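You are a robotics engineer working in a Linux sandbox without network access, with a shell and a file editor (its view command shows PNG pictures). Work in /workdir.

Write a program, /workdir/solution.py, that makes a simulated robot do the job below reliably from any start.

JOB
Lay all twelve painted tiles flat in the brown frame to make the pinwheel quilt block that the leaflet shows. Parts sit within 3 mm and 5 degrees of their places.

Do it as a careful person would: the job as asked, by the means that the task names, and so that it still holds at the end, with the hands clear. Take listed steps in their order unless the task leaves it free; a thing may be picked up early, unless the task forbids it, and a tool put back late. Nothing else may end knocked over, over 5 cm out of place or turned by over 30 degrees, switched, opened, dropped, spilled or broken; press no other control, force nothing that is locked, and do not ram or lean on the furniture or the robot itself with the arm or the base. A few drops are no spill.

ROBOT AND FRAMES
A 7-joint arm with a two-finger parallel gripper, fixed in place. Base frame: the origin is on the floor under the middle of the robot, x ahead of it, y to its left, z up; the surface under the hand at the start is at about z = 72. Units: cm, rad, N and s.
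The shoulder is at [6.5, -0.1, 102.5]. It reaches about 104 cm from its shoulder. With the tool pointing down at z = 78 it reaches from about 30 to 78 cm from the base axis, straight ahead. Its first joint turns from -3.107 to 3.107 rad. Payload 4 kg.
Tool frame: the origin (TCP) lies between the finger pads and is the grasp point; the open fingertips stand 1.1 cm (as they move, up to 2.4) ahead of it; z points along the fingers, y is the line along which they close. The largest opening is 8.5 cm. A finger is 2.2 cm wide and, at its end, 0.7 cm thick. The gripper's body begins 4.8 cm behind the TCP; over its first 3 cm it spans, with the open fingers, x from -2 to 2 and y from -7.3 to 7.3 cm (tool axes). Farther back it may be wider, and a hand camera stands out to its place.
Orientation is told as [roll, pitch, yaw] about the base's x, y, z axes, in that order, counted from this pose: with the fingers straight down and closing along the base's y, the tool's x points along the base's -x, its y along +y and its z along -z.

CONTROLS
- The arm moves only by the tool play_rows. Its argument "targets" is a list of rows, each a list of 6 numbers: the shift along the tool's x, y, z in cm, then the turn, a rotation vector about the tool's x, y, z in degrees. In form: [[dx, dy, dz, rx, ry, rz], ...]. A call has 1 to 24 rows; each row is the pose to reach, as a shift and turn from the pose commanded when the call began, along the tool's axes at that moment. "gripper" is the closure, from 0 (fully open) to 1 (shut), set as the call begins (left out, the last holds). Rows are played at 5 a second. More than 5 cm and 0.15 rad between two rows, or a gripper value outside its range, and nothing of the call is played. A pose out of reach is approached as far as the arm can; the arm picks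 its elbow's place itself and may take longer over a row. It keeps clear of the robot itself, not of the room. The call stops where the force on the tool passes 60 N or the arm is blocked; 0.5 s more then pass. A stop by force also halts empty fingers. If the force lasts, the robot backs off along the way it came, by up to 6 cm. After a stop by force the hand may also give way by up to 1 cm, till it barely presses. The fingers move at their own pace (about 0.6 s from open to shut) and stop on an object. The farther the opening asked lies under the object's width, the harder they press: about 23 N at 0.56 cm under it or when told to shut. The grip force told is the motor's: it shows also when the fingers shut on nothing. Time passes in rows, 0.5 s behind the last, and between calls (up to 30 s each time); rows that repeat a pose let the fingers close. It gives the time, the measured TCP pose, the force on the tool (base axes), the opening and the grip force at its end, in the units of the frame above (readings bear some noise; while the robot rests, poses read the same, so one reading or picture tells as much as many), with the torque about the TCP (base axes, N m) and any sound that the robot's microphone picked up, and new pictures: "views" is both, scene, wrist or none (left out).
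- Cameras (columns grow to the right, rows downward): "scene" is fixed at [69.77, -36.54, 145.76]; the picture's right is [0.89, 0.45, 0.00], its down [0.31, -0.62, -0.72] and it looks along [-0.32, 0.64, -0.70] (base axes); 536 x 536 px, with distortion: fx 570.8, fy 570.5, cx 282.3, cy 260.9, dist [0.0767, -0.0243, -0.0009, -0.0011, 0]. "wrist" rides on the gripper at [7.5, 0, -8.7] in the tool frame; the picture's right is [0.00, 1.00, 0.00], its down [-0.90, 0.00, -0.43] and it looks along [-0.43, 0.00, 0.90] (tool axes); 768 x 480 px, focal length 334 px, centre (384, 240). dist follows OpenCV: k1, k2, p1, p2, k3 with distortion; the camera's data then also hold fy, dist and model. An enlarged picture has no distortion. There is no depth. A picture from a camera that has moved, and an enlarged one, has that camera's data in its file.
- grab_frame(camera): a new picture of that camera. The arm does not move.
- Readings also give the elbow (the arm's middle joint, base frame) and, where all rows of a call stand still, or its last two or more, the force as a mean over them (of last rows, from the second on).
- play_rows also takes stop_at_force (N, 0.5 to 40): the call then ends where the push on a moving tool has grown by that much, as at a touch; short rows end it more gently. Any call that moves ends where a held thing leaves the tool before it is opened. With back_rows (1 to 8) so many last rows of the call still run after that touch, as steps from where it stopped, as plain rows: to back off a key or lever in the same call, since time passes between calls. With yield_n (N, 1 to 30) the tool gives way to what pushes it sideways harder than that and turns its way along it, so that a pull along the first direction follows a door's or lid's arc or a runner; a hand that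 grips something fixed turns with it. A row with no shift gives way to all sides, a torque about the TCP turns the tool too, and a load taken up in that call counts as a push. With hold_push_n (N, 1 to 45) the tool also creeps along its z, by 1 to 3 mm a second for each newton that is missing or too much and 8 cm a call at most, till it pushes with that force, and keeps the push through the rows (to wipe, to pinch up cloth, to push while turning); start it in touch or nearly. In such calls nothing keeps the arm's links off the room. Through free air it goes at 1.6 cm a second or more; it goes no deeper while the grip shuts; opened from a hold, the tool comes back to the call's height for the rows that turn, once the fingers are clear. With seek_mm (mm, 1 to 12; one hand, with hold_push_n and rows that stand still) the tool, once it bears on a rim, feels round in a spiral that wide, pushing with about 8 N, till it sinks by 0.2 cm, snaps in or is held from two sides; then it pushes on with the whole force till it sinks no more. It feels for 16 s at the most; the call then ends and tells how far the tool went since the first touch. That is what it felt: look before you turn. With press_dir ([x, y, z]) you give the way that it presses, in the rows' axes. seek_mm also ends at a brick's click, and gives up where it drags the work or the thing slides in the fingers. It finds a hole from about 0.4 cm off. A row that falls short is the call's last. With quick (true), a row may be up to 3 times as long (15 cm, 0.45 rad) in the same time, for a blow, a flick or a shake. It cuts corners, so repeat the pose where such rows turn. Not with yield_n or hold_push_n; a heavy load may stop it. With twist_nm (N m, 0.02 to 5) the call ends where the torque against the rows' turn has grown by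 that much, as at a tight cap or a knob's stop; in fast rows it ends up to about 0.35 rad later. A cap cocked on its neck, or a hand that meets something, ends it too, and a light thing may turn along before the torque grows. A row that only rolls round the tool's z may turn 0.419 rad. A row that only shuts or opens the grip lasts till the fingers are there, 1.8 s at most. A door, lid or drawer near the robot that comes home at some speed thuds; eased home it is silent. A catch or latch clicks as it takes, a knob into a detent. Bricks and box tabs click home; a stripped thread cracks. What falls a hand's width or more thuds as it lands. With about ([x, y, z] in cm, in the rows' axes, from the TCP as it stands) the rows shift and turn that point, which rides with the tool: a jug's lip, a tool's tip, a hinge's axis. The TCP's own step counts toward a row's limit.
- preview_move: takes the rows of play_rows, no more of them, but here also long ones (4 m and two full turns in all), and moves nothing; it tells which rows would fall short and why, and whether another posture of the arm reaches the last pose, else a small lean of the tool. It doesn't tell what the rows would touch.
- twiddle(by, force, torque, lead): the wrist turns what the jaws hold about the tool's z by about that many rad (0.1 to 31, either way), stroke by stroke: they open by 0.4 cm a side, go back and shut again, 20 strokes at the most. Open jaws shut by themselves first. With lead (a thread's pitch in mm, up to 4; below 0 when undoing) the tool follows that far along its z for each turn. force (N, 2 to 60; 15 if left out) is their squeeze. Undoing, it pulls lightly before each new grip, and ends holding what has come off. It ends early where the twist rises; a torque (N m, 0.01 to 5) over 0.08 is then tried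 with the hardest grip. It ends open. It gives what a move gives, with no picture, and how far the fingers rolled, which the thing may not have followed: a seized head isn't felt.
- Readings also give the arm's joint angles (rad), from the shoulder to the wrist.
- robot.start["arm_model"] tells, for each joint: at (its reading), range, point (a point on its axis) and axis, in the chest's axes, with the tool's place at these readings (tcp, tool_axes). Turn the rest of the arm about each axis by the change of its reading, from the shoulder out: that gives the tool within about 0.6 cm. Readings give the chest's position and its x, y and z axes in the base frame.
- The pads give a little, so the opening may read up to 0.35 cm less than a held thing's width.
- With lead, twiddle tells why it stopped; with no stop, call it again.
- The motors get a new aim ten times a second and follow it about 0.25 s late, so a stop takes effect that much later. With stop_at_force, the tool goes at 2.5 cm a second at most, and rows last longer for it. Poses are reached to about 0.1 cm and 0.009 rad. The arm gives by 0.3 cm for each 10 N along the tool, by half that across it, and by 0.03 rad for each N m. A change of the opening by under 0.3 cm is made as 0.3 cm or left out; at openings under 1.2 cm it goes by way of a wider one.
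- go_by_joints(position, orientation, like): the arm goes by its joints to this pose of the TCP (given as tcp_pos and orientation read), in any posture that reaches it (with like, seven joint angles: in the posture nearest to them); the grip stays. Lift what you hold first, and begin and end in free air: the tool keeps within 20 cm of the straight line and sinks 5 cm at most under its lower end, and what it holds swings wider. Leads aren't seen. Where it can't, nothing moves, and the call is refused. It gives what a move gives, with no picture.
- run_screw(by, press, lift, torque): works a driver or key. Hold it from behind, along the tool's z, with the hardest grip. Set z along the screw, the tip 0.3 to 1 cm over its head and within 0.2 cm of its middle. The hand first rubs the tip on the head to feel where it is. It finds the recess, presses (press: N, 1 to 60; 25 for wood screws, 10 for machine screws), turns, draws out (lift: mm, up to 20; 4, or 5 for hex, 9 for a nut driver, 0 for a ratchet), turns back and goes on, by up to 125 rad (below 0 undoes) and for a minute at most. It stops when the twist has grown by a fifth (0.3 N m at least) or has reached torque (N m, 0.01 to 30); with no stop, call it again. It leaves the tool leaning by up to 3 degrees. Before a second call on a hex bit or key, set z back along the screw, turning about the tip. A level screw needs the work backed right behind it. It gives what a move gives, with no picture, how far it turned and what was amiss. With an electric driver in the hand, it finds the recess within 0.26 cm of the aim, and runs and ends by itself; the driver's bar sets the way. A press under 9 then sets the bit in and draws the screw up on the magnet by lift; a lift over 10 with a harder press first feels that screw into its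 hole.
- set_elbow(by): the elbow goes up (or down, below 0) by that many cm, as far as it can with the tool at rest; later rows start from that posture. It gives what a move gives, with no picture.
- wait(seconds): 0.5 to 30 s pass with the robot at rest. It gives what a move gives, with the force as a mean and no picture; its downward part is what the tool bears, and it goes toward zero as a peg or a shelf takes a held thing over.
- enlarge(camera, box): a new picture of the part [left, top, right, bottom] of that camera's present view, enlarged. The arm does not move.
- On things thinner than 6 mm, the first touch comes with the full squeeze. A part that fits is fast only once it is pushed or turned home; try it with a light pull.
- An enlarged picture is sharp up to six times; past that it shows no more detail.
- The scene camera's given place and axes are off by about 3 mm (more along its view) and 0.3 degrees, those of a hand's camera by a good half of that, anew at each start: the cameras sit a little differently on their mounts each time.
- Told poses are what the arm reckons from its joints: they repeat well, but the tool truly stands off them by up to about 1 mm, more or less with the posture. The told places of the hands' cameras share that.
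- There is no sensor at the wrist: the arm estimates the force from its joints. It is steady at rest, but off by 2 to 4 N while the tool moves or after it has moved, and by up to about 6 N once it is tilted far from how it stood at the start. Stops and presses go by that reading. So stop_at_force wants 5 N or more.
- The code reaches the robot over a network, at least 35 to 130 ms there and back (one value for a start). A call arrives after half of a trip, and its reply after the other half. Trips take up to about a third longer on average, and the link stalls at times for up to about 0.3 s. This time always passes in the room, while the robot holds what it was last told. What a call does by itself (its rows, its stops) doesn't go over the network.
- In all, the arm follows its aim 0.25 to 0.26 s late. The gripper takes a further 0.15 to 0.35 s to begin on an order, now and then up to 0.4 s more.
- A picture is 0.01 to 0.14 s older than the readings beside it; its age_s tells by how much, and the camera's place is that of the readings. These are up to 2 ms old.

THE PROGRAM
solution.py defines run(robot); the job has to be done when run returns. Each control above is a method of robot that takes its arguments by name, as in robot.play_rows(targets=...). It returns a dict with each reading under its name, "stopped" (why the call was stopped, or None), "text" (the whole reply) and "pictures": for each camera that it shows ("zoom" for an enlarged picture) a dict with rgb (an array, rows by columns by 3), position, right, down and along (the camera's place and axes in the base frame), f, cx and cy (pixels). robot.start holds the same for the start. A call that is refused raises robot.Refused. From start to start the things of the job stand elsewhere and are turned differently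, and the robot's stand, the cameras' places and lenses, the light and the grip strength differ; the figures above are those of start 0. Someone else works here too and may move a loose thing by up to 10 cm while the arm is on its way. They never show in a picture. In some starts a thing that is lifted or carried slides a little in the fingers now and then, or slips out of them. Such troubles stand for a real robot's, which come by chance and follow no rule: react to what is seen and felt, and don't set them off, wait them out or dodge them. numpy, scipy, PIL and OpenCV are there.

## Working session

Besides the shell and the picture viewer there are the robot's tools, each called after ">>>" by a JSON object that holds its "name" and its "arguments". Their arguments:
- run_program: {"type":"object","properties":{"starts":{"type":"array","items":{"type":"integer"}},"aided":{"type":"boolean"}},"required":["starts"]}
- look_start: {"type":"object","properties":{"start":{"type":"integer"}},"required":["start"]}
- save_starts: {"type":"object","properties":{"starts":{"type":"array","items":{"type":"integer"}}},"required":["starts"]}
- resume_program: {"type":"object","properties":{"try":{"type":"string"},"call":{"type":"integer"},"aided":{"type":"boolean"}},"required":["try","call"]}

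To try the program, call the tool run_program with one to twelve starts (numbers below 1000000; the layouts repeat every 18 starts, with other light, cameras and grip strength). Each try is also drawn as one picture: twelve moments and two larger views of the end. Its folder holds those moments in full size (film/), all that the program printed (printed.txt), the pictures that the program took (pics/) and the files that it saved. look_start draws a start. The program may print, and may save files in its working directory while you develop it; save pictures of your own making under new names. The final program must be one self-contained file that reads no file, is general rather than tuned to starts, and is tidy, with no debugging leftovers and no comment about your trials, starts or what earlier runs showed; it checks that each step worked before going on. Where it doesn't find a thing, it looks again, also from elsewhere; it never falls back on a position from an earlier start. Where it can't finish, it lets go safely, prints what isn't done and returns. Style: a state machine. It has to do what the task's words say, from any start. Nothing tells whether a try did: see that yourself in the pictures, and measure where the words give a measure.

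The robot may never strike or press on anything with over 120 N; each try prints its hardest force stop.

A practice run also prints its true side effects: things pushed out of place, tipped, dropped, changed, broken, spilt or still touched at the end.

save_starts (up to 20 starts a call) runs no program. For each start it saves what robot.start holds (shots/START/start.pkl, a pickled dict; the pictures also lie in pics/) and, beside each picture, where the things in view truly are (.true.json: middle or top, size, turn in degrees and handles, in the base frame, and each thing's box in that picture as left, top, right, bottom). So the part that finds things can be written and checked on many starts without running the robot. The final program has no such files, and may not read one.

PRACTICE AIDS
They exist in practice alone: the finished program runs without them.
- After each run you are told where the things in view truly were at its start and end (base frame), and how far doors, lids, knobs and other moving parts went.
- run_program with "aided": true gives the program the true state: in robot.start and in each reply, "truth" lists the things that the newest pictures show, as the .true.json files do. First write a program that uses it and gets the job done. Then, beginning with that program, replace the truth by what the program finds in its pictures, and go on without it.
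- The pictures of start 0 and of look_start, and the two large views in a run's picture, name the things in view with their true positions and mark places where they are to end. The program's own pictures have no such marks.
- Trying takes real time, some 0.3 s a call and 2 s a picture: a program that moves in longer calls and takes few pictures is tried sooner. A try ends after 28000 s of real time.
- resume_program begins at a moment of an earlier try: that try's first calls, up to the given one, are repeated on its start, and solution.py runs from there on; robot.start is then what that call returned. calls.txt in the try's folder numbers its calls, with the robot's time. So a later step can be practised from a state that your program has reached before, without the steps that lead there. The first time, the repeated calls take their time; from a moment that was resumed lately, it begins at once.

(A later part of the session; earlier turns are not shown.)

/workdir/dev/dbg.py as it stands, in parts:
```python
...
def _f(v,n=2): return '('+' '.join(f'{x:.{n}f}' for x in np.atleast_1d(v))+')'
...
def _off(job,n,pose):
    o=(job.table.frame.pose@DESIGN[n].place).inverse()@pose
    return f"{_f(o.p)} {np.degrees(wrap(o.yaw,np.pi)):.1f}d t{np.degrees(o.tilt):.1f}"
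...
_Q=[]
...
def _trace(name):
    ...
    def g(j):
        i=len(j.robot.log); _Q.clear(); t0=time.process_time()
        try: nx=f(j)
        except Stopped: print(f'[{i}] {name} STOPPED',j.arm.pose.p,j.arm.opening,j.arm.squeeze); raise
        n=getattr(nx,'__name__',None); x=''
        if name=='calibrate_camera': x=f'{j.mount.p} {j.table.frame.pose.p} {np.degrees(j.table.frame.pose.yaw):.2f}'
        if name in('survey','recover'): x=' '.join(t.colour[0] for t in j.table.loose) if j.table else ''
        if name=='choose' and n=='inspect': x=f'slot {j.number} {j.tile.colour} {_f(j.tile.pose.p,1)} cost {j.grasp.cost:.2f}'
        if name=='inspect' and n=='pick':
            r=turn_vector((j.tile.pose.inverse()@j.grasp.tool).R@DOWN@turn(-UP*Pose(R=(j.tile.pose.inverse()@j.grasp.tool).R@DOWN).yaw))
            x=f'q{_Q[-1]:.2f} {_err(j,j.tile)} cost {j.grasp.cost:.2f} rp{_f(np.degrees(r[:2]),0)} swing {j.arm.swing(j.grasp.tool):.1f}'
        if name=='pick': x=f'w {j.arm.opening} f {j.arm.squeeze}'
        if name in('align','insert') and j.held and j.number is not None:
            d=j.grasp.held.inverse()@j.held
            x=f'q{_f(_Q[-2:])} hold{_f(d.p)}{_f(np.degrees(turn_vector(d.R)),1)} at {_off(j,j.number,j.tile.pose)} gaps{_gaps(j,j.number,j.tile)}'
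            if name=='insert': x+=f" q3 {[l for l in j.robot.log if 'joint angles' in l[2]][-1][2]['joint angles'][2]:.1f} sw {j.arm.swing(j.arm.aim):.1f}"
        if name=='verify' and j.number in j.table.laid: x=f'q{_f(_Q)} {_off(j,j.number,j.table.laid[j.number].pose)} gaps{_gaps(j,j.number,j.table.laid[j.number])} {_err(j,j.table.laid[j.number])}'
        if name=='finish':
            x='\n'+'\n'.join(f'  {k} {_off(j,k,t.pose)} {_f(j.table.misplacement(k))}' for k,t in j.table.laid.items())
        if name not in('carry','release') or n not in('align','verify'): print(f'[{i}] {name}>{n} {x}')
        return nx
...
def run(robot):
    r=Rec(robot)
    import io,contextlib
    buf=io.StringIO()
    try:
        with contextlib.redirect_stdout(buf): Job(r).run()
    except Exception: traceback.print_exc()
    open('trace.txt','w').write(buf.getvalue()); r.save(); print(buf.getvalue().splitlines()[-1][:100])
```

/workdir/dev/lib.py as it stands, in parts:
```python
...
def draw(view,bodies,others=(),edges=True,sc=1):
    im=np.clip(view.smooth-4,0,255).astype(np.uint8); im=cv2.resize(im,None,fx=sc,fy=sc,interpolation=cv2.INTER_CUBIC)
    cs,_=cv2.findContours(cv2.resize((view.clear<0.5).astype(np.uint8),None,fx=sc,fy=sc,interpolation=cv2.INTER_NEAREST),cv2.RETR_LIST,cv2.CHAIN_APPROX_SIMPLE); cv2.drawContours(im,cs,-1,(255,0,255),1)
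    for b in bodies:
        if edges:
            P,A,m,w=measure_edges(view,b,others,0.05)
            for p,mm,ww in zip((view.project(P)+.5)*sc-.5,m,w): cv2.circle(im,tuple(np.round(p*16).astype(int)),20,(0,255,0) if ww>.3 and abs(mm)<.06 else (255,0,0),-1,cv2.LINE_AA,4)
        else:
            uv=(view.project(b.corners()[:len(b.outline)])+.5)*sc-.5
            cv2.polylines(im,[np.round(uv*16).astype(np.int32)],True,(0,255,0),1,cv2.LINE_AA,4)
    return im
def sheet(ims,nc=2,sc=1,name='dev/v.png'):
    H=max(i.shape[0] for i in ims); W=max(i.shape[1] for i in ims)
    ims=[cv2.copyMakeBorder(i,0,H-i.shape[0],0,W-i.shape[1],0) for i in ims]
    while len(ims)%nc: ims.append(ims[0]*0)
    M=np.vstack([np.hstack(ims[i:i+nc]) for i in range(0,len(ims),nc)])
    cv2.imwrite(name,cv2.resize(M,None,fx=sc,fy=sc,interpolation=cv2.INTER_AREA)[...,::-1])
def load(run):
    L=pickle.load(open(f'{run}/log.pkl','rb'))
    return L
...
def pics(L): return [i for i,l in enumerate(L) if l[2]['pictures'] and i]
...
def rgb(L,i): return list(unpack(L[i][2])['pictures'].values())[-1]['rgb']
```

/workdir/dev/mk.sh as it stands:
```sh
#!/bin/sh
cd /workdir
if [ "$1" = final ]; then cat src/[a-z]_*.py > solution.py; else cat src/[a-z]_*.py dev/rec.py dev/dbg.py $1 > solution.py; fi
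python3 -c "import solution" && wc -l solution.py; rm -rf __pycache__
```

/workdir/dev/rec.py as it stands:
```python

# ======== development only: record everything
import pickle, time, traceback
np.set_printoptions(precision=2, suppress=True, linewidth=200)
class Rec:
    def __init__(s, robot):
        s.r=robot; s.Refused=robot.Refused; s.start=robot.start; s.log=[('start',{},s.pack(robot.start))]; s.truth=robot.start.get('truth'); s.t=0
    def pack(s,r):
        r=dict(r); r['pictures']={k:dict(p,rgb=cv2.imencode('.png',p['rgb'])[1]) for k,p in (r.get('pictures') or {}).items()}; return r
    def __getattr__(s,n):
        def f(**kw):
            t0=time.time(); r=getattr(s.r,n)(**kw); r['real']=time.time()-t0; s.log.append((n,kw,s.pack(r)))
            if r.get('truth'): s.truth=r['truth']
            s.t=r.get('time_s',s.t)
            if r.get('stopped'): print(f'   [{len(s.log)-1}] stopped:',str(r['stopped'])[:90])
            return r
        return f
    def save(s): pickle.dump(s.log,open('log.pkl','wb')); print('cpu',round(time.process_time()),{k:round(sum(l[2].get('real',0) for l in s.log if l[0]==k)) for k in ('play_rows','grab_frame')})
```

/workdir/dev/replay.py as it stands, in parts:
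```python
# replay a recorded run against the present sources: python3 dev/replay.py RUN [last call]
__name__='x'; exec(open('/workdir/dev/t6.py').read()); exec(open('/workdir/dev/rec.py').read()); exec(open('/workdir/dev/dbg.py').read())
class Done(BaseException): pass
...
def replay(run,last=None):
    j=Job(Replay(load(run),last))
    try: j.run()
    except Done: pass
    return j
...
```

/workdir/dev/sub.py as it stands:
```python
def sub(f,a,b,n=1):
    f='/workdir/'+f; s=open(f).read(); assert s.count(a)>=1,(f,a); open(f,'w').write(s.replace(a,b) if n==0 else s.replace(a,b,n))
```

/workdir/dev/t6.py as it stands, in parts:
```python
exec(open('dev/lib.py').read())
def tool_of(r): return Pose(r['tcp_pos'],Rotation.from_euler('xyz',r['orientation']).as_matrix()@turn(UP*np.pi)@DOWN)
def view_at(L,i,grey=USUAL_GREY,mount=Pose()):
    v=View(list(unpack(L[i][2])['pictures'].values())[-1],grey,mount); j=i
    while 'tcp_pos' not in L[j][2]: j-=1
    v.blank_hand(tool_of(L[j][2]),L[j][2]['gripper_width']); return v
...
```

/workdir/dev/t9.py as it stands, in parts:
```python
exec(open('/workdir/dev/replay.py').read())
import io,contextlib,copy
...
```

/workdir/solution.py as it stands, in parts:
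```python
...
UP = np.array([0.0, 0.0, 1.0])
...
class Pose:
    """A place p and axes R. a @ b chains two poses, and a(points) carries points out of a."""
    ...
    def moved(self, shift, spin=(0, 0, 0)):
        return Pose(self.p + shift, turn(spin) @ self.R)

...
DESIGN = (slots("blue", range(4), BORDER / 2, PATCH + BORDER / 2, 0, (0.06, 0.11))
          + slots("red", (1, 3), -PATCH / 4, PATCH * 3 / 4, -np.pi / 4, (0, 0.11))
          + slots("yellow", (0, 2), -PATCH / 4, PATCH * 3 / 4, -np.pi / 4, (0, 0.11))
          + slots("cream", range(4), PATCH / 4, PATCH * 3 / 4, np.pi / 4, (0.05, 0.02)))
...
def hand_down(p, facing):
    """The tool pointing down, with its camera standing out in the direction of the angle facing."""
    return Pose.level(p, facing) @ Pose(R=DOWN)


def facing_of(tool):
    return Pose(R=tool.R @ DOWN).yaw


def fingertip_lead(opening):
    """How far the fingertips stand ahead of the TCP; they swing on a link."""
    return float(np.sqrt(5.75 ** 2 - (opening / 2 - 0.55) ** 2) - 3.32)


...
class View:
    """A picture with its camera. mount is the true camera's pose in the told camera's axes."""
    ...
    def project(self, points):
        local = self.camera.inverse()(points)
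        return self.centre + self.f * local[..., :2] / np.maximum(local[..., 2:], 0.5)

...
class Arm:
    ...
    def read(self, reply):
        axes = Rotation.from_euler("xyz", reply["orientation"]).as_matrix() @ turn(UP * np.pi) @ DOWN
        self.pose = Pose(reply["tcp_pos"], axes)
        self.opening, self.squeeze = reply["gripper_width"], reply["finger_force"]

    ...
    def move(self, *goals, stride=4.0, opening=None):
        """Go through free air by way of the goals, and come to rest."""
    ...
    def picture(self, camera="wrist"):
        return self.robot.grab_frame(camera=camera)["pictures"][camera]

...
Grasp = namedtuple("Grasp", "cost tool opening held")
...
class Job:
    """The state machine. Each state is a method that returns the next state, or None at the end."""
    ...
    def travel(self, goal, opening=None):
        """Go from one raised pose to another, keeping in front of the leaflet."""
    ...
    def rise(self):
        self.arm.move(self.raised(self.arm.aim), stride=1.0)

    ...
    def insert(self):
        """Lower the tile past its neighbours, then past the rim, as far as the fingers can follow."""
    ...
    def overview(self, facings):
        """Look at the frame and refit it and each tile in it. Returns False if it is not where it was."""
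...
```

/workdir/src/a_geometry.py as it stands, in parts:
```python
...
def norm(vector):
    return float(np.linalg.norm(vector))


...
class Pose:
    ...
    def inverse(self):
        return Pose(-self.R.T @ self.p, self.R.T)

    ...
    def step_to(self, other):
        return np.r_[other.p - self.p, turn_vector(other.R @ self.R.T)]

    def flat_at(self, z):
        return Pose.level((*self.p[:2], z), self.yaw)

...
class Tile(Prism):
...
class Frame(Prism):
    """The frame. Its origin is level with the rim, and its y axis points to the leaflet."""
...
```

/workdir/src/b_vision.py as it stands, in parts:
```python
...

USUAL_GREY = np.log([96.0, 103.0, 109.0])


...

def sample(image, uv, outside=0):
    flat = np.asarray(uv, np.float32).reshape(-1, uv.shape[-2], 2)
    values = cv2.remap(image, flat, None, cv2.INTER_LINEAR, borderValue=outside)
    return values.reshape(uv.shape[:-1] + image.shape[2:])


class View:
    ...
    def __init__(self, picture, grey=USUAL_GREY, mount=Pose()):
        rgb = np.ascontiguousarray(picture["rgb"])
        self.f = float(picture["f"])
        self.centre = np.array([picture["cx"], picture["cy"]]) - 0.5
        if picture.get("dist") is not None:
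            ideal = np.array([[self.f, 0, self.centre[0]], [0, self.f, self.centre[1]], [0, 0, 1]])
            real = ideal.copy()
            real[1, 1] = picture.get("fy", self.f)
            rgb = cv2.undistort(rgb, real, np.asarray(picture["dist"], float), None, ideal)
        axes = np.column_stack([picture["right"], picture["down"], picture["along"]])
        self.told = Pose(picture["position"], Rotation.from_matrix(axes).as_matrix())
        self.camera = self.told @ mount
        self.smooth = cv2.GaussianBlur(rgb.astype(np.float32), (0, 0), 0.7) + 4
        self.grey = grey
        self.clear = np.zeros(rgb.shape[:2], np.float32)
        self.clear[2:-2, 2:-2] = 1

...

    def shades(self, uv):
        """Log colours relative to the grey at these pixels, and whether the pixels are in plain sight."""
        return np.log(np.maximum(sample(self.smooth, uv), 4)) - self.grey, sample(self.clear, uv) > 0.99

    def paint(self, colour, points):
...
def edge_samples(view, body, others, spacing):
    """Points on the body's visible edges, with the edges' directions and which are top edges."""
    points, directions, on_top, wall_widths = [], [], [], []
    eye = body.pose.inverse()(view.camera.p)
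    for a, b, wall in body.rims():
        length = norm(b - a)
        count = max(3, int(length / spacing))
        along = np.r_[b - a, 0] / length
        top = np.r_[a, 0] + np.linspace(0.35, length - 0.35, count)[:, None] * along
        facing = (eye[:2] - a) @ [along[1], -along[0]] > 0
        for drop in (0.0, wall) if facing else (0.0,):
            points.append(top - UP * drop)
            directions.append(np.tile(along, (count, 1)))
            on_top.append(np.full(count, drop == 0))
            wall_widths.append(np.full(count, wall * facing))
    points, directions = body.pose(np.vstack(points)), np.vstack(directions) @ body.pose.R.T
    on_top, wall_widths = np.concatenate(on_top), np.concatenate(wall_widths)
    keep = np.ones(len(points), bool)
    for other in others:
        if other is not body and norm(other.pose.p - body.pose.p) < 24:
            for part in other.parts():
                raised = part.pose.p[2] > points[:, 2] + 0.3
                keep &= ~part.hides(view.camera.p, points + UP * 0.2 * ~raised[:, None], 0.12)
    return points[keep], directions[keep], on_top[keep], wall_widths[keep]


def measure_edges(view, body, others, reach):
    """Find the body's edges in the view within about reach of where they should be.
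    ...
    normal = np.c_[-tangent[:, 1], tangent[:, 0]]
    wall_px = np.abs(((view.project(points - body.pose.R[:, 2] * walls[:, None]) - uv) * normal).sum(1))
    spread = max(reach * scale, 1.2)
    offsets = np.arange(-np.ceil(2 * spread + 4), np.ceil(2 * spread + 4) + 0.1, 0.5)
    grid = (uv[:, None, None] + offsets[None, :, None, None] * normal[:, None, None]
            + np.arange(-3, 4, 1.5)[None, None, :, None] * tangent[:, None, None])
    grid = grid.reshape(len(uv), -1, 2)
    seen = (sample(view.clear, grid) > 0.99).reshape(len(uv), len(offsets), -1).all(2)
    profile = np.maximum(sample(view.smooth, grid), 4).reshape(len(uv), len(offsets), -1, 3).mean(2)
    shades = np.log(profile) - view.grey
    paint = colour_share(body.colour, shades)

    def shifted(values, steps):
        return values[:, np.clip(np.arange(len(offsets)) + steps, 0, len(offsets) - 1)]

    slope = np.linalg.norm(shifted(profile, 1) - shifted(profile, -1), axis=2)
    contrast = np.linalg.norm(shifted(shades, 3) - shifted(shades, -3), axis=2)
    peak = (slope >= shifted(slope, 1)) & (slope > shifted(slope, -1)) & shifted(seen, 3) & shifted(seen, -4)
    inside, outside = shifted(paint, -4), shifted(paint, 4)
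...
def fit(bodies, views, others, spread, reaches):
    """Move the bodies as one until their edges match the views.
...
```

```bash
cd /workdir && cat >> dev/dbg.py <<'E'
def _enc(o,memo):
    if isinstance(o,Pose): return {'_':'Pose','p':o.p.tolist(),'R':o.R.tolist()}
    if isinstance(o,np.ndarray): return {'_':'arr','v':o.tolist()}
    if isinstance(o,np.generic): return o.item()
    if isinstance(o,Grasp): return {'_':'Grasp','v':[_enc(x,memo) for x in o]}
    if isinstance(o,Counter): return {'_':'Counter','v':list(o.items())}
    if isinstance(o,dict): return {'_':'dict','v':[(k,_enc(v,memo)) for k,v in o.items()]}
    if isinstance(o,(list,tuple)): return [_enc(x,memo) for x in o]
    if isinstance(o,(Prism,Table,Arm,Job)):
        if id(o) in memo: return {'_':'ref','id':id(o)}
        memo.add(id(o)); return {'_':'obj','c':type(o).__name__,'id':id(o),'v':{k:_enc(v,memo) for k,v in vars(o).items() if k!='robot'}}
    return o
def _dec(o,memo,robot):
    if isinstance(o,list): return [_dec(x,memo,robot) for x in o]
    if not isinstance(o,dict): return o
    k=o['_']
    if k=='Pose': return Pose(o['p'],o['R'])
    if k=='arr': return np.array(o['v'])
    if k=='Grasp': return Grasp(*_dec(o['v'],memo,robot))
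    if k=='Counter': return Counter({(tuple(a) if isinstance(a,list) else a):b for a,b in o['v']})
    if k=='dict': return {a:_dec(b,memo,robot) for a,b in o['v']}
    if k=='ref': return memo[o['id']]
    x=memo[o['id']]=object.__new__(globals()[o['c']])
    for a,b in o['v'].items(): setattr(x,a,_dec(b,memo,robot))
    if o['c'] in('Job','Arm'): x.robot=robot
    return x
E
python3 - <<'E'
import sys; sys.path.insert(0,'/workdir/dev')
from sub import sub
sub('dev/dbg.py',"        i=len(j.robot.log); _Q.clear();","        _SNAPS.append((len(j.robot.log)-1,name,_enc(j,set())))\n        i=len(j.robot.log); _Q.clear();")
sub('dev/dbg.py',"_Q=[]","_Q=[]; _SNAPS=[]; RESUME=None")
sub('dev/dbg.py',"""        with contextlib.redirect_stdout(buf): Job(r).run()
""","""        with contextlib.redirect_stdout(buf):
            if RESUME:
                j=_dec(RESUME[1],{},r)
                if RESUME[0] in globals(): globals()[RESUME[0]](j)
                else: j.find_frame=getattr(j,RESUME[0]); j.run()
            else: Job(r).run()
""")
sub('dev/dbg.py',"    open('trace.txt','w')","    pickle.dump(_SNAPS,open('snaps.pkl','wb'))\n    open('trace.txt','w')")
sub('dev/dbg.py',"for k,v in vars(o).items() if k!='robot'}","for k,v in vars(o).items() if k not in('robot','find_frame')}")
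E
cat > dev/resume.py <<'E'
# python3 dev/resume.py RUN CALL [state or function] [extra.py]: build a solution.py that goes on from that call
import pickle,sys,os
S=[s for s in pickle.load(open(sys.argv[1]+'/snaps.pkl','rb')) if s[0]==int(sys.argv[2])]
assert S,'no snapshot'
name=sys.argv[3] if len(sys.argv)>3 else S[0][1]
open('/workdir/dev/_resume.py','w').write((open(sys.argv[4]).read() if len(sys.argv)>4 else '')+f'\ninf=np.inf\nRESUME=({name!r},{S[0][2]!r})\n')
print(S[0][:2],'->',name); os.system('/workdir/dev/mk.sh dev/_resume.py')
E
cat > dev/mksnap.py <<'E'
exec(open('/workdir/dev/replay.py').read())
import io,contextlib
with contextlib.redirect_stdout(io.StringIO()): J=replay(sys.argv[1],int(sys.argv[2]) if len(sys.argv)>2 else None)
_SNAPS.append((len(J.robot.log)-1,'finish',_enc(J,set())))
pickle.dump(_SNAPS,open(sys.argv[1]+'/snaps.pkl','wb')); print([(s[0],s[1]) for s in _SNAPS][-12:])
E
python3 dev/mksnap.py runs/011_start0 && python3 dev/mksnap.py runs/011_start13
cat > dev/x1.py <<'E'
def zoomed(j,body,margin=1.0):
    v=View(j.arm.picture(),j.grey,j.mount); uv=v.project(body.top()); lo=np.maximum(uv.min(0)-12,0); hi=np.minimum(uv.max(0)+12,[768,480])
    r=j.robot.enlarge(camera='wrist',box=[int(lo[0]),int(lo[1]),int(hi[0]),int(hi[1])]); p=r['pictures']['zoom']; print('zoom',lo,hi,p['rgb'].shape,p['f'],p['cx'],p['cy'])
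def state(j,ks):
    j.overview([j.up+1.5]); print('  frame',j.table.frame.pose.p,np.degrees(j.table.frame.pose.yaw))
    for k in j.table.laid: print('   ',k,_off(j,k,j.table.laid[k].pose),'*' if k in ks else '')
def drag(j,k,shift,spin,press):
    arm,t=j.arm,j.table.laid[k]; c=t.pose((0,-0.6 if t.colour!='blue' else 0,0)); f=facing_of(arm.aim)
    top=hand_down(c+UP*fingertip_lead(0),f)
    j.travel(top.moved(UP*3),opening=0); arm.move(top.moved(UP*0.6))
    for d in press:
        arm.move(top.moved(-UP*d)); r=j.robot.log[-1][2]; print('press',d,arm.pose.p-top.p,r['force'])
    a=arm.aim; d=(j.table.frame.pose@DESIGN[k].place).R@np.r_[shift,0]; p0=arm.pose
    arm.move(a.moved(d,UP*spin),stride=0.1); r=j.robot.log[-1][2]; print('drag',d,arm.pose.p-p0.p,r['force'])
    j.rise(); state(j,[k])
def exp(j):
    state(j,[]); zoomed(j,j.table.frame)
    drag(j,8,(-0.2,0.08),0,(0,0.1,0.2))
    drag(j,5,(0.19,0),0,(0.1,))
    drag(j,6,(-0.06,-0.1),-0.01,(0.15,))
    zoomed(j,j.table.frame)
E
python3 dev/resume.py runs/011_start0 273 exp dev/x1.py
```

```text
[(248, 'choose'), (248, 'inspect'), (252, 'pick'), (256, 'carry'), (257, 'align'), (259, 'align'), (260, 'insert'), (263, 'release'), (266, 'verify'), (268, 'choose'), (268, 'finish'), (273, 'finish')]
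[(264, 'choose'), (264, 'inspect'), (268, 'pick'), (273, 'choose'), (273, 'inspect'), (277, 'pick'), (282, 'choose'), (282, 'inspect'), (286, 'pick'), (291, 'choose'), (291, 'give_up'), (291, 'finish')]
1409 solution.py
(273, 'finish') -> exp
```

>>> {"name": "resume_program", "arguments": {"try": "011_start0", "call": 273, "aided": true}}

```text
start 0: the program ran to its end; ended at 419 s after 29 calls; force stops 0; side effects: none; picture: runs/012_start0/film.png
truly, at the start (base frame, cm): border strip middle [8.7, 63.4, 73.3], turned 46.0 degrees; red triangle tile middle [29.3, 57.2, 73.3], turned -35.0 degrees; cream triangle tile middle [38.6, 11.3, 72.9], turned 158.0 degrees; border strip middle [59.2, 14.4, 73.3], turned 43.0 degrees; yellow triangle tile middle [58.6, 26.8, 73.3], turned 50.0 degrees; cream triangle tile middle [11.9, 53.4, 73.3], turned -125.0 degrees; border strip middle [59.1, 2.8, 73.3], turned -162.0 degrees; red triangle tile middle [53.7, 34.1, 73.3], turned 69.0 degrees; cream triangle tile middle [17.5, 46.1, 73.3], turned -122.0 degrees; border strip middle [1.2, 65.4, 73.3], turned 38.0 degrees; yellow triangle tile middle [19.1, 63.4, 73.3], turned 145.0 degrees; cream triangle tile middle [42.2, 24.6, 73.3], turned -136.0 degrees; block frame middle [36.1, 41.0, 73.3], turned -45.0 degrees; quilt project board middle [34.6, 39.6, 72.3], turned -45.0 degrees
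truly, at the end (base frame, cm): border strip middle [31.8, 47.0, 74.1], turned 45.0 degrees; red triangle tile middle [31.9, 41.1, 74.1], turned -135.0 degrees; cream triangle tile middle [40.5, 41.0, 74.1], turned -135.0 degrees; border strip middle [40.3, 35.0, 74.1], turned 45.0 degrees; yellow triangle tile middle [35.9, 36.8, 74.1], turned -44.0 degrees; cream triangle tile middle [31.8, 41.1, 74.1], turned 45.0 degrees; border strip middle [30.1, 36.8, 74.1], turned -45.0 degrees; red triangle tile middle [40.4, 41.0, 74.1], turned 45.0 degrees; cream triangle tile middle [36.0, 45.4, 74.1], turned -45.0 degrees; border strip middle [42.1, 45.3, 74.1], turned 135.0 degrees; yellow triangle tile middle [36.3, 45.2, 74.1], turned 136.0 degrees; cream triangle tile middle [36.1, 36.7, 74.1], turned 134.0 degrees; block frame middle [36.1, 41.0, 73.3], turned -45.0 degrees; quilt project board middle [34.6, 39.6, 72.3], turned -45.0 degrees; quilt block leaflet middle [58.3, 57.3, 85.3], turned -39.0 degrees
cpu 3 {'play_rows': 54, 'grab_frame': 11}
zoom [194.39   0.  ] [549.63 302.31] (480, 768, 3) 531.7 403.9 381.5
```

```bash
cd /workdir && cat runs/012_start0/trace.txt; python3 - <<'E'
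__name__='x'; exec(open('/workdir/dev/t6.py').read())
L=load('runs/012_start0'); P=pics(L); print(P,[L[i][0] for i in P])
sheet([rgb(L,i) for i in (P[0],P[2],P[-2],P[-1])],2)
E
```

```text
  frame [36.04 41.12 74.08] -44.98457437243878
    0 (0.05 0.08 -0.00) 0.1d t0.1 
    1 (0.07 0.04 0.01) -0.2d t0.1 
    2 (0.04 0.06 0.04) -0.0d t0.9 
    3 (0.04 0.10 -0.01) -0.0d t0.1 
    4 (0.11 0.03 0.01) 0.1d t0.1 
    5 (-0.19 0.02 -0.00) -0.1d t0.1 
    6 (0.06 0.16 0.00) 0.7d t0.1 
    7 (0.18 0.17 0.36) 0.2d t1.3 
    8 (0.25 -0.09 -0.00) -0.3d t0.1 
    9 (0.12 -0.01 0.01) -0.1d t0.1 
    10 (0.07 -0.06 0.00) -0.1d t0.1 
    11 (0.08 0.03 -0.00) -0.5d t0.1 
zoom [193.7   0. ] [547.75 301.86] (480, 768, 3) 533.5 406.3 382.7
press 0 [-0.01  0.03  0.02] [0.7, -0.6, 1.3]
press 0.1 [-0.01  0.04  0.02] [0.6, -1.0, 3.4]
press 0.2 [-0.02  0.04  0.02] [0.3, -1.5, 5.2]
drag [-0.2   0.08 -0.  ] [ 0.   -0.01  0.  ] [2.0, -1.4, 4.0]
  frame [36.04 41.12 74.08] -44.98457437243878
    0 (0.05 0.08 -0.00) 0.1d t0.0 
    1 (0.07 0.04 0.01) -0.2d t0.1 
    2 (0.00 0.01 0.23) -0.9d t5.0 
    3 (0.04 0.10 -0.01) -0.0d t0.1 
    4 (0.13 0.08 0.49) -0.1d t0.1 
    5 (-0.19 0.01 -0.00) -0.1d t0.1 
    6 (0.06 0.17 0.00) 0.7d t0.1 
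    7 (0.08 0.12 -0.00) 0.0d t0.1 
    8 (0.25 -0.09 -0.00) -0.2d t0.1 *
    9 (0.14 -0.02 0.00) -0.1d t0.1 
    10 (0.08 -0.07 0.00) -0.2d t0.1 
    11 (0.08 0.04 -0.00) -0.4d t0.1 
press 0.1 [0.03 0.01 0.01] [-0.4, -1.7, 4.8]
drag [-0.19 -0.   -0.  ] [-0.02  0.    0.  ] [2.3, -1.1, 4.3]
  frame [36.04 41.12 74.08] -44.98457437243878
    0 (0.05 0.08 -0.00) 0.1d t0.1 
    1 (0.07 0.04 0.01) -0.2d t0.1 
    2 (0.05 0.06 0.00) 0.2d t0.1 
    3 (0.04 0.10 -0.01) -0.0d t0.1 
    4 (0.13 0.08 0.62) -0.1d t2.7 
    5 (-0.19 0.02 -0.00) -0.2d t0.1 *
    6 (0.06 0.16 0.00) 0.7d t0.1 
    7 (0.02 0.12 -0.00) 0.1d t0.1 
    8 (0.25 -0.09 -0.00) -0.2d t0.1 
    9 (0.14 -0.02 0.00) -0.1d t0.1 
    10 (0.08 -0.07 0.00) -0.1d t0.1 
    11 (0.07 0.03 -0.00) -0.4d t0.1 
press 0.15 [0.06 0.03 0.02] [-0.6, -1.0, 2.7]
drag [-0.1   0.06 -0.  ] [0.   0.01 0.  ] [1.5, -2.6, 3.5]
  frame [36.04 41.12 74.08] -44.98457437243878
    0 (0.05 0.08 -0.00) 0.0d t0.1 
    1 (0.07 0.04 0.01) -0.2d t0.1 
    2 (0.05 0.06 0.00) 0.2d t0.1 
    3 (0.04 0.11 -0.01) 0.0d t0.1 
    4 (0.10 0.03 0.00) 0.2d t0.1 
    5 (-0.20 0.01 -0.00) -0.1d t0.1 
    6 (0.06 0.16 0.00) 0.7d t0.1 *
    7 (0.01 0.12 -0.00) 0.1d t0.1 
    8 (0.26 -0.09 -0.00) -0.3d t0.1 
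    9 (0.13 -0.01 0.01) -0.1d t0.1 
    10 (0.08 -0.06 0.00) -0.2d t0.1 
    11 (0.07 0.04 -0.00) -0.4d t0.1 
zoom [194.39   0.  ] [549.63 302.31] (480, 768, 3) 531.7 403.9 381.5
[2, 3, 4, 13, 20, 27, 28, 29] ['grab_frame', 'grab_frame', 'enlarge', 'grab_frame', 'grab_frame', 'grab_frame', 'grab_frame', 'enlarge']
```

View /workdir/dev/v.png

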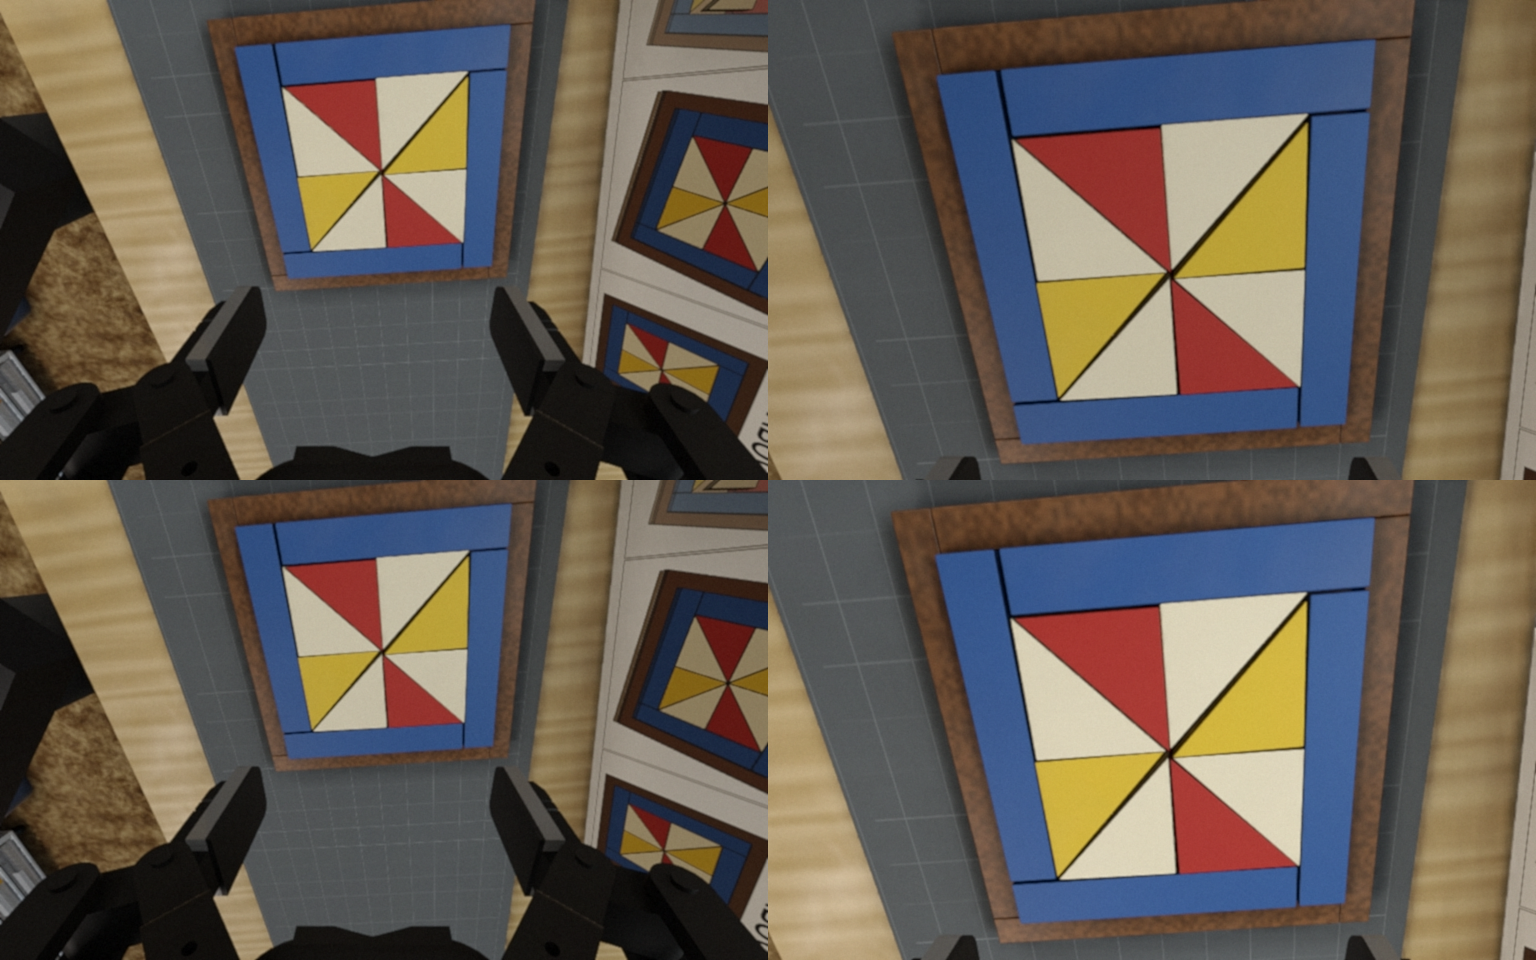

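```bash
cd /workdir && cat > dev/x1.py <<'E'
def state(j,ks):
    j.overview([j.up+1.5]); print('  frame',j.table.frame.pose.p,np.degrees(j.table.frame.pose.yaw))
    print('   ',' | '.join(f"{k}{'*' if k in ks else ''} {_f(((j.table.frame.pose@DESIGN[k].place).inverse()@j.table.laid[k].pose).p[:2])}" for k in range(4,12)))
def drag(j,k,shift,spin,press):
    arm,t=j.arm,j.table.laid[k]; c=t.pose.flat_at(j.table.rim_z+.7)((0,-0.6 if t.colour!='blue' else 0,0)); f=facing_of(arm.aim)
    top=hand_down(c+UP*fingertip_lead(0),f)
    j.travel(top.moved(UP*3),opening=0); arm.move(top.moved(UP*0.6))
    for d in press:
        arm.move(top.moved(-UP*d)); r=j.robot.log[-1][2]; print('press',d,arm.pose.p-top.p,r['force'])
    a=arm.aim; d=(j.table.frame.pose@DESIGN[k].place).R@np.r_[shift,0]; p0=arm.pose; off=np.zeros(3)
    for _ in range(9):
        e=(p0.p+d-arm.pose.p)*[1,1,0]
        if norm(e)<.04: break
        off+=e
        arm.move(a.moved(off),stride=0.2); r=j.robot.log[-1][2]; print('drag',d,off,arm.pose.p-p0.p,r['force'],r['wrist_torque'])
    arm.move(a.moved((arm.pose.p-p0.p)*[1,1,0])); r=j.robot.log[-1][2]; print('relax',arm.pose.p-p0.p,r['force'])
    j.rise(); state(j,[k])
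def exp(j):
    state(j,[])
    drag(j,8,(-0.2,0.08),0,(0.1,))
    drag(j,5,(0.19,0),0,(0.05,))
    drag(j,6,(-0.06,-0.1),-0.01,(0.2,))
    drag(j,10,(-0.1,0.1),-0.01,(0.1,))
E
python3 dev/resume.py runs/011_start0 273 exp dev/x1.py
```

```text
1411 solution.py
(273, 'finish') -> exp
```

>>> {"name": "resume_program", "arguments": {"try": "011_start0", "call": 273, "aided": true}}

```text
start 0: the program ran to its end; ended at 444 s after 51 calls; force stops 0; side effects: none; picture: runs/013_start0/film.png
truly, at the start (base frame, cm): border strip middle [8.7, 63.4, 73.3], turned 46.0 degrees; red triangle tile middle [29.3, 57.2, 73.3], turned -35.0 degrees; cream triangle tile middle [38.6, 11.3, 72.9], turned 158.0 degrees; border strip middle [59.2, 14.4, 73.3], turned 43.0 degrees; yellow triangle tile middle [58.6, 26.8, 73.3], turned 50.0 degrees; cream triangle tile middle [11.9, 53.4, 73.3], turned -125.0 degrees; border strip middle [59.1, 2.8, 73.3], turned -162.0 degrees; red triangle tile middle [53.7, 34.1, 73.3], turned 69.0 degrees; cream triangle tile middle [17.5, 46.1, 73.3], turned -122.0 degrees; border strip middle [1.2, 65.4, 73.3], turned 38.0 degrees; yellow triangle tile middle [19.1, 63.4, 73.3], turned 145.0 degrees; cream triangle tile middle [42.2, 24.6, 73.3], turned -136.0 degrees; block frame middle [36.1, 41.0, 73.3], turned -45.0 degrees; quilt project board middle [34.6, 39.6, 72.3], turned -45.0 degrees
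truly, at the end (base frame, cm): border strip middle [31.8, 47.0, 74.1], turned 45.0 degrees; red triangle tile middle [31.9, 41.1, 74.1], turned -135.0 degrees; cream triangle tile middle [40.5, 41.0, 74.1], turned -135.0 degrees; border strip middle [40.3, 35.0, 74.1], turned 45.0 degrees; yellow triangle tile middle [35.9, 36.8, 74.1], turned -44.0 degrees; cream triangle tile middle [31.8, 41.0, 74.1], turned 45.0 degrees; border strip middle [30.1, 36.8, 74.1], turned -45.0 degrees; red triangle tile middle [40.4, 40.9, 74.1], turned 45.0 degrees; cream triangle tile middle [36.0, 45.4, 74.1], turned -45.0 degrees; border strip middle [42.1, 45.3, 74.1], turned 135.0 degrees; yellow triangle tile middle [36.3, 45.2, 74.1], turned 136.0 degrees; cream triangle tile middle [36.1, 36.7, 74.1], turned 134.0 degrees; block frame middle [36.1, 41.0, 73.3], turned -45.0 degrees; quilt project board middle [34.6, 39.6, 72.3], turned -45.0 degrees; quilt block leaflet middle [58.3, 57.3, 85.3], turned -39.0 degrees
cpu 4 {'play_rows': 124, 'grab_frame': 8}
    4 (0.14 0.09) | 5 (-0.20 0.02) | 6 (0.07 0.17) | 7 (0.08 0.12) | 8 (0.25 -0.09) | 9 (0.14 -0.03)
```

```bash
cd /workdir && cat runs/013_start0/trace.txt
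```

```text
  frame [36.04 41.12 74.08] -44.98457437243878
    4 (0.10 0.02) | 5 (0.15 -0.07) | 6 (0.06 0.17) | 7 (0.01 0.12) | 8 (0.25 -0.10) | 9 (0.12 -0.01) | 10 (0.08 -0.06) | 11 (0.10 0.03)
press 0.1 [-0.   -0.   -0.01] [-0.3, 0.0, 3.3]
drag [-0.2   0.08 -0.  ] [-0.2   0.08  0.  ] [-0.12  0.08 -0.01] [1.5, 0.1, 3.5] [0.04, -0.1, 0.13]
drag [-0.2   0.08 -0.  ] [-0.28  0.08  0.  ] [-0.2   0.09  0.01] [2.0, 0.5, 3.8] [0.02, -0.01, 0.14]
relax [-0.28  0.07 -0.01] [0.7, 0.1, 3.7]
  frame [36.04 41.12 74.08] -44.98457437243878
    4 (0.09 0.02) | 5 (0.10 0.01) | 6 (0.06 0.16) | 7 (0.01 0.12) | 8* (0.25 -0.09) | 9 (0.12 -0.01) | 10 (0.08 -0.06) | 11 (0.07 0.03)
press 0.05 [ 0.02  0.   -0.01] [-1.3, -1.0, 2.8]
drag [-0.19 -0.   -0.  ] [-0.19 -0.    0.  ] [-0.17  0.03 -0.01] [1.7, -0.6, 1.8] [0.14, 0.08, 0.11]
relax [-0.17  0.03 -0.01] [1.8, -0.6, 2.2]
  frame [36.04 41.12 74.08] -44.98457437243878
    4 (0.09 0.02) | 5* (-0.19 0.01) | 6 (0.06 0.16) | 7 (0.18 0.17) | 8 (0.25 -0.09) | 9 (0.13 -0.01) | 10 (0.07 -0.06) | 11 (0.08 0.04)
press 0.2 [ 0.03 -0.05 -0.02] [-0.4, -1.6, 5.5]
drag [-0.1   0.06 -0.  ] [-0.1   0.06  0.  ] [-0.01  0.01  0.  ] [0.8, -1.1, 4.8] [-0.07, -0.18, -0.02]
drag [-0.1   0.06 -0.  ] [-0.19  0.11  0.  ] [-0.03  0.04  0.  ] [0.9, -2.3, 4.9] [-0.05, -0.19, -0.02]
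drag [-0.1   0.06 -0.  ] [-0.26  0.13  0.  ] [-0.22  0.19  0.01] [1.6, -2.2, 4.3] [0.05, -0.15, 0.0]
drag [-0.1   0.06 -0.  ] [-0.14 -0.    0.  ] [-0.22  0.18  0.01] [0.2, 0.0, 5.3] [0.04, -0.17, -0.04]
drag [-0.1   0.06 -0.  ] [-0.02 -0.12  0.  ] [-0.21  0.17  0.01] [-1.9, 1.8, 4.7] [0.01, -0.16, 0.01]
drag [-0.1   0.06 -0.  ] [ 0.09 -0.23  0.  ] [-0.15  0.09  0.01] [-2.8, 3.0, 6.3] [0.01, -0.17, -0.01]
drag [-0.1   0.06 -0.  ] [ 0.14 -0.26  0.  ] [-0.12  0.01  0.02] [-2.7, 3.2, 6.8] [-0.03, -0.17, -0.01]
drag [-0.1   0.06 -0.  ] [ 0.16 -0.21  0.  ] [-0.03 -0.07  0.  ] [-3.5, 2.3, 6.5] [0.01, -0.12, -0.03]
drag [-0.1   0.06 -0.  ] [ 0.09 -0.08  0.  ] [-0.03 -0.07  0.  ] [-3.8, 0.0, 8.5] [-0.03, -0.12, -0.02]
relax [-0.02 -0.07  0.  ] [-2.3, -0.2, 8.3]
  frame [36.04 41.12 74.08] -44.98457437243878
    4 (0.13 0.08) | 5 (-0.19 0.01) | 6* (0.06 0.16) | 7 (0.21 0.19) | 8 (0.25 -0.09) | 9 (0.14 -0.03) | 10 (0.07 -0.06) | 11 (0.07 0.03)
press 0.1 [ 0.06 -0.08 -0.  ] [-1.6, -1.8, 3.7]
drag [ 0.1 -0.1  0. ] [ 0.1 -0.1  0. ] [ 0.    0.   -0.01] [-1.6, 0.0, 4.0] [0.1, -0.1, 0.09]
drag [ 0.1 -0.1  0. ] [ 0.2 -0.2  0. ] [ 0.03 -0.04  0.  ] [-3.7, -0.9, 5.8] [0.23, -0.11, 0.08]
drag [ 0.1 -0.1  0. ] [ 0.27 -0.26  0.  ] [ 0.14 -0.12 -0.02] [-3.4, 1.0, 5.0] [0.06, -0.12, 0.06]
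drag [ 0.1 -0.1  0. ] [ 0.23 -0.24  0.  ] [ 0.14 -0.12 -0.02] [-3.3, 1.0, 4.9] [0.07, -0.12, 0.06]
drag [ 0.1 -0.1  0. ] [ 0.19 -0.22  0.  ] [ 0.17 -0.13 -0.03] [-2.0, 1.0, 6.4] [0.08, -0.07, 0.0]
drag [ 0.1 -0.1  0. ] [ 0.12 -0.19  0.  ] [ 0.18 -0.13 -0.03] [-1.3, -0.6, 6.7] [0.08, -0.04, 0.06]
drag [ 0.1 -0.1  0. ] [ 0.04 -0.16  0.  ] [ 0.17 -0.13 -0.03] [0.4, -0.8, 6.4] [0.04, -0.05, 0.05]
drag [ 0.1 -0.1  0. ] [-0.03 -0.13  0.  ] [ 0.16 -0.13 -0.03] [1.7, -0.2, 5.9] [0.08, -0.07, 0.03]
drag [ 0.1 -0.1  0. ] [-0.09 -0.1   0.  ] [ 0.13 -0.13 -0.03] [2.4, -0.6, 6.1] [0.08, -0.18, -0.01]
relax [ 0.09 -0.12 -0.03] [0.3, -1.0, 5.7]
  frame [36.04 41.12 74.08] -44.98457437243878
    4 (0.14 0.09) | 5 (-0.20 0.02) | 6 (0.07 0.17) | 7 (0.08 0.12) | 8 (0.25 -0.09) | 9 (0.14 -0.03) | 10* (0.08 -0.07) | 11 (0.08 0.04)
```

```bash
cd /workdir && cp -r src src_v1 && python3 - <<'E'
import sys; sys.path.insert(0,'/workdir/dev')
from sub import sub
f='src/b_vision.py'
sub(f,"USUAL_GREY = np.log([96.0, 103.0, 109.0])\n","USUAL_GREY = np.log(np.array([96.0, 103.0, 109.0]) / 255)\nGAMMA = 2.2\nEDGE_INSET = 0.0\n")
sub(f,"        self.smooth = cv2.GaussianBlur(rgb.astype(np.float32), (0, 0), 0.7) + 4\n","        self.light = cv2.GaussianBlur(((rgb.astype(np.float32) + 4) / 255) ** GAMMA, (0, 0), 0.7)\n")
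sub(f,"""    def shades(self, uv):
        \"\"\"Log colours relative to the grey at these pixels, and whether the pixels are in plain sight.\"\"\"
        return np.log(np.maximum(sample(self.smooth, uv), 4)) - self.grey, sample(self.clear, uv) > 0.99
""","""    def shade_of(self, light):
        return np.log(np.maximum(light, 1e-4)) / GAMMA - self.grey

    def shades(self, uv):
        \"\"\"Log colours relative to the grey at these pixels, and whether the pixels are in plain sight.\"\"\"
        return self.shade_of(sample(self.light, uv)), sample(self.clear, uv) > 0.99
""")
sub(f,"""    profile = np.maximum(sample(view.smooth, grid), 4).reshape(len(uv), len(offsets), -1, 3).mean(2)
    shades = np.log(profile) - view.grey
""","""    profile = sample(view.light, grid).reshape(len(uv), len(offsets), -1, 3).mean(2)
    shades = view.shade_of(profile)
""")
sub(f,"top = np.r_[a, 0] + np.linspace","top = np.r_[a, 0] + np.cross(UP, along) * EDGE_INSET + np.linspace")
sub(f,"def sample(image, uv, outside=0):","def sample(image, uv):")
sub(f,", borderValue=outside","")
sub('dev/lib.py',"im=np.clip(view.smooth-4,0,255)","im=np.clip(view.light**(1/2.2)*255-4,0,255)")
E
cat > dev/t10.py <<'E'
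__name__='x'; exec(open('/workdir/dev/t6.py').read())
from collections import defaultdict
for run in sys.argv[1:]:
  L=load(run); R=defaultdict(list)
  for i,col,tool,prior,held,cam,grey,w,block,n in pickle.load(open(run+'/hold.pkl','rb')):
    tool,prior,held,cam=(Pose(*x) for x in (tool,prior,held,cam)); v=view_at(L,i,grey-np.log(255)); v.camera=cam
    bl=[Frame(Pose(p,R_)) if c=='brown' else Tile(c,Pose(p,R_)) for c,p,R_ in block]; out=[]
    for EDGE_INSET in (0,0.02):
        t=Tile(col,tool@held); q=fit([t],[v],bl,[.5,.1,.3,.01,.15,.015],[.1,.06,.05,.05])[0]; h=tool.inverse()@t.pose
        s=prior.step_to(h); out+=[s[0],h.p[1],s[2],np.degrees(s[4]),h.p[2]-fingertip_lead(t.width)+.55,q]
    R[col].append(out)
  for c in R: print(f'{c:7s}',np.round(np.mean(R[c],0),2),np.round(np.std(R[c],0)[:4],2))
E
ls runs/011_start13/hold.pkl && python3 dev/t10.py runs/011_start0 runs/011_start13
```

```text
runs/011_start13/hold.pkl
blue    [ 0.01 -0.02  0.09  0.1   0.13  0.98  0.03 -0.02 -0.07  0.14 -0.04  0.99] [0.03 0.02 0.07 0.61]
red     [-0.13 -0.02  0.2  -0.94  0.19  1.   -0.05 -0.01  0.09 -1.15  0.08  1.  ] [0.08 0.02 0.03 0.26]
yellow  [-0.08  0.01  0.18  0.02  0.21  0.99 -0.    0.01  0.07 -0.11  0.11  0.99] [0.01 0.04 0.03 0.4 ]
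cream   [-0.09 -0.    0.14 -0.17  0.14  0.97 -0.01 -0.    0.04 -0.36  0.03  0.97] [0.03 0.03 0.04 0.38]
blue    [-0.01 -0.03  0.18  0.35  0.21  1.    0.03 -0.03  0.02  0.43  0.05  1.  ] [0.08 0.03 0.1  1.14]
red     [-0.1  -0.04  0.25 -0.53  0.23  1.   -0.03 -0.04  0.15 -0.72  0.13  1.  ] [0.06 0.02 0.13 0.27]
```

```bash
cd /workdir && python3 -c "
import json;d=json.load(open('shots/0/pics/000_scene.true.json'))
for t in (d['things'] if isinstance(d,dict) else d):
    if 'frame' in t['name'] or 'red' in t['name']: print(t)
" ; cat > dev/t11.py <<'E'
__name__='x'; exec(open('/workdir/dev/replay.py').read())
import io,contextlib
_cal=calibrate
def calibrate(frame,views):
    global FRAME_OUTER,FRAME_INNER
    p0=frame.pose; m,q=_cal(frame,views); out=[]
    for v in views:
        P,A,miss,w=measure_edges(v,frame,[],0.08); l=frame.pose.inverse()(P); r=np.abs(l[:,:2]).max(1)
        n=np.where(np.abs(l[:,:1])>np.abs(l[:,1:2]),np.c_[np.sign(l[:,0]),0*r,0*r],np.c_[0*r,np.sign(l[:,1]),0*r])@frame.pose.R.T
        e=miss/(A*n).sum(1); ok=w>.3
        out.append([np.median(e[ok&c]) if (ok&c).sum()>3 else np.nan for c in ((r>9.5)&(l[:,2]>-.1),(r>9.5)&(l[:,2]<-.1),(r<9.5)&(l[:,2]>-.1),(r<9.5)&(l[:,2]<-.1))])
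    print(m.p,frame.pose.p,round(q,2),np.round(np.nanmean(out,0),3),file=sys.stderr); return m,q
for FRAME_OUTER,FRAME_INNER in ((20.06,16.92),(20.0,16.96),(20.1,16.9)):
  print(FRAME_OUTER,FRAME_INNER,file=sys.stderr)
  for run in sys.argv[1:]:
    with contextlib.redirect_stdout(io.StringIO()): replay(run,18)
E
python3 dev/t11.py runs/011_start0 runs/011_start13 runs/007_start8
```

```text
{'name': 'red triangle tile', 'centre': [29.3, 57.2, 73.3], 'size': [5.9, 5.9, 1.4], 'yaw': -35.0, 'tilt': 0, 'foot_top_z': [72.6, 74.0], 'box': [291, 162, 314, 188]}
{'name': 'red triangle tile', 'centre': [53.7, 34.1, 73.3], 'size': [5.9, 5.9, 1.4], 'yaw': 69.0, 'tilt': 0, 'foot_top_z': [72.6, 74.0], 'box': [357, 277, 406, 300]}
{'name': 'block frame', 'centre': [36.1, 41.0, 73.3], 'size': [20.1, 20.1, 1.5], 'yaw': -45.0, 'tilt': 0, 'foot_top_z': [72.6, 74.1], 'box': [242, 185, 377, 277]}20.06 16.92
/workdir/dev/t11.py:12: RuntimeWarning: Mean of empty slice
  print(m.p,frame.pose.p,round(q,2),np.round(np.nanmean(out,0),3),file=sys.stderr); return m,q
[ 0.19 -0.02 -0.34] [36.07 41.06 74.11] 0.97 [-0.02   nan  0.02  0.03]
[-0.12 -0.03  0.28] [49.6  -1.5  74.09] 0.99 [-0.03   nan  0.01  0.04]
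20.0 16.96
[ 0.21  0.02 -0.3 ] [36.07 41.06 74.11] 0.99 [ 0.     nan -0.01  0.  ]
[-0.11 -0.03  0.29] [49.6  -1.5  74.09] 1.0 [ 0.     nan -0.01  0.01]
20.1 16.9
[ 0.18 -0.07 -0.37] [36.08 41.07 74.11] 0.97 [-0.03   nan  0.02  0.04]
[-0.14 -0.13  0.25] [49.62 -1.5  74.09] 0.95 [-0.04   nan  0.01  0.04]
```

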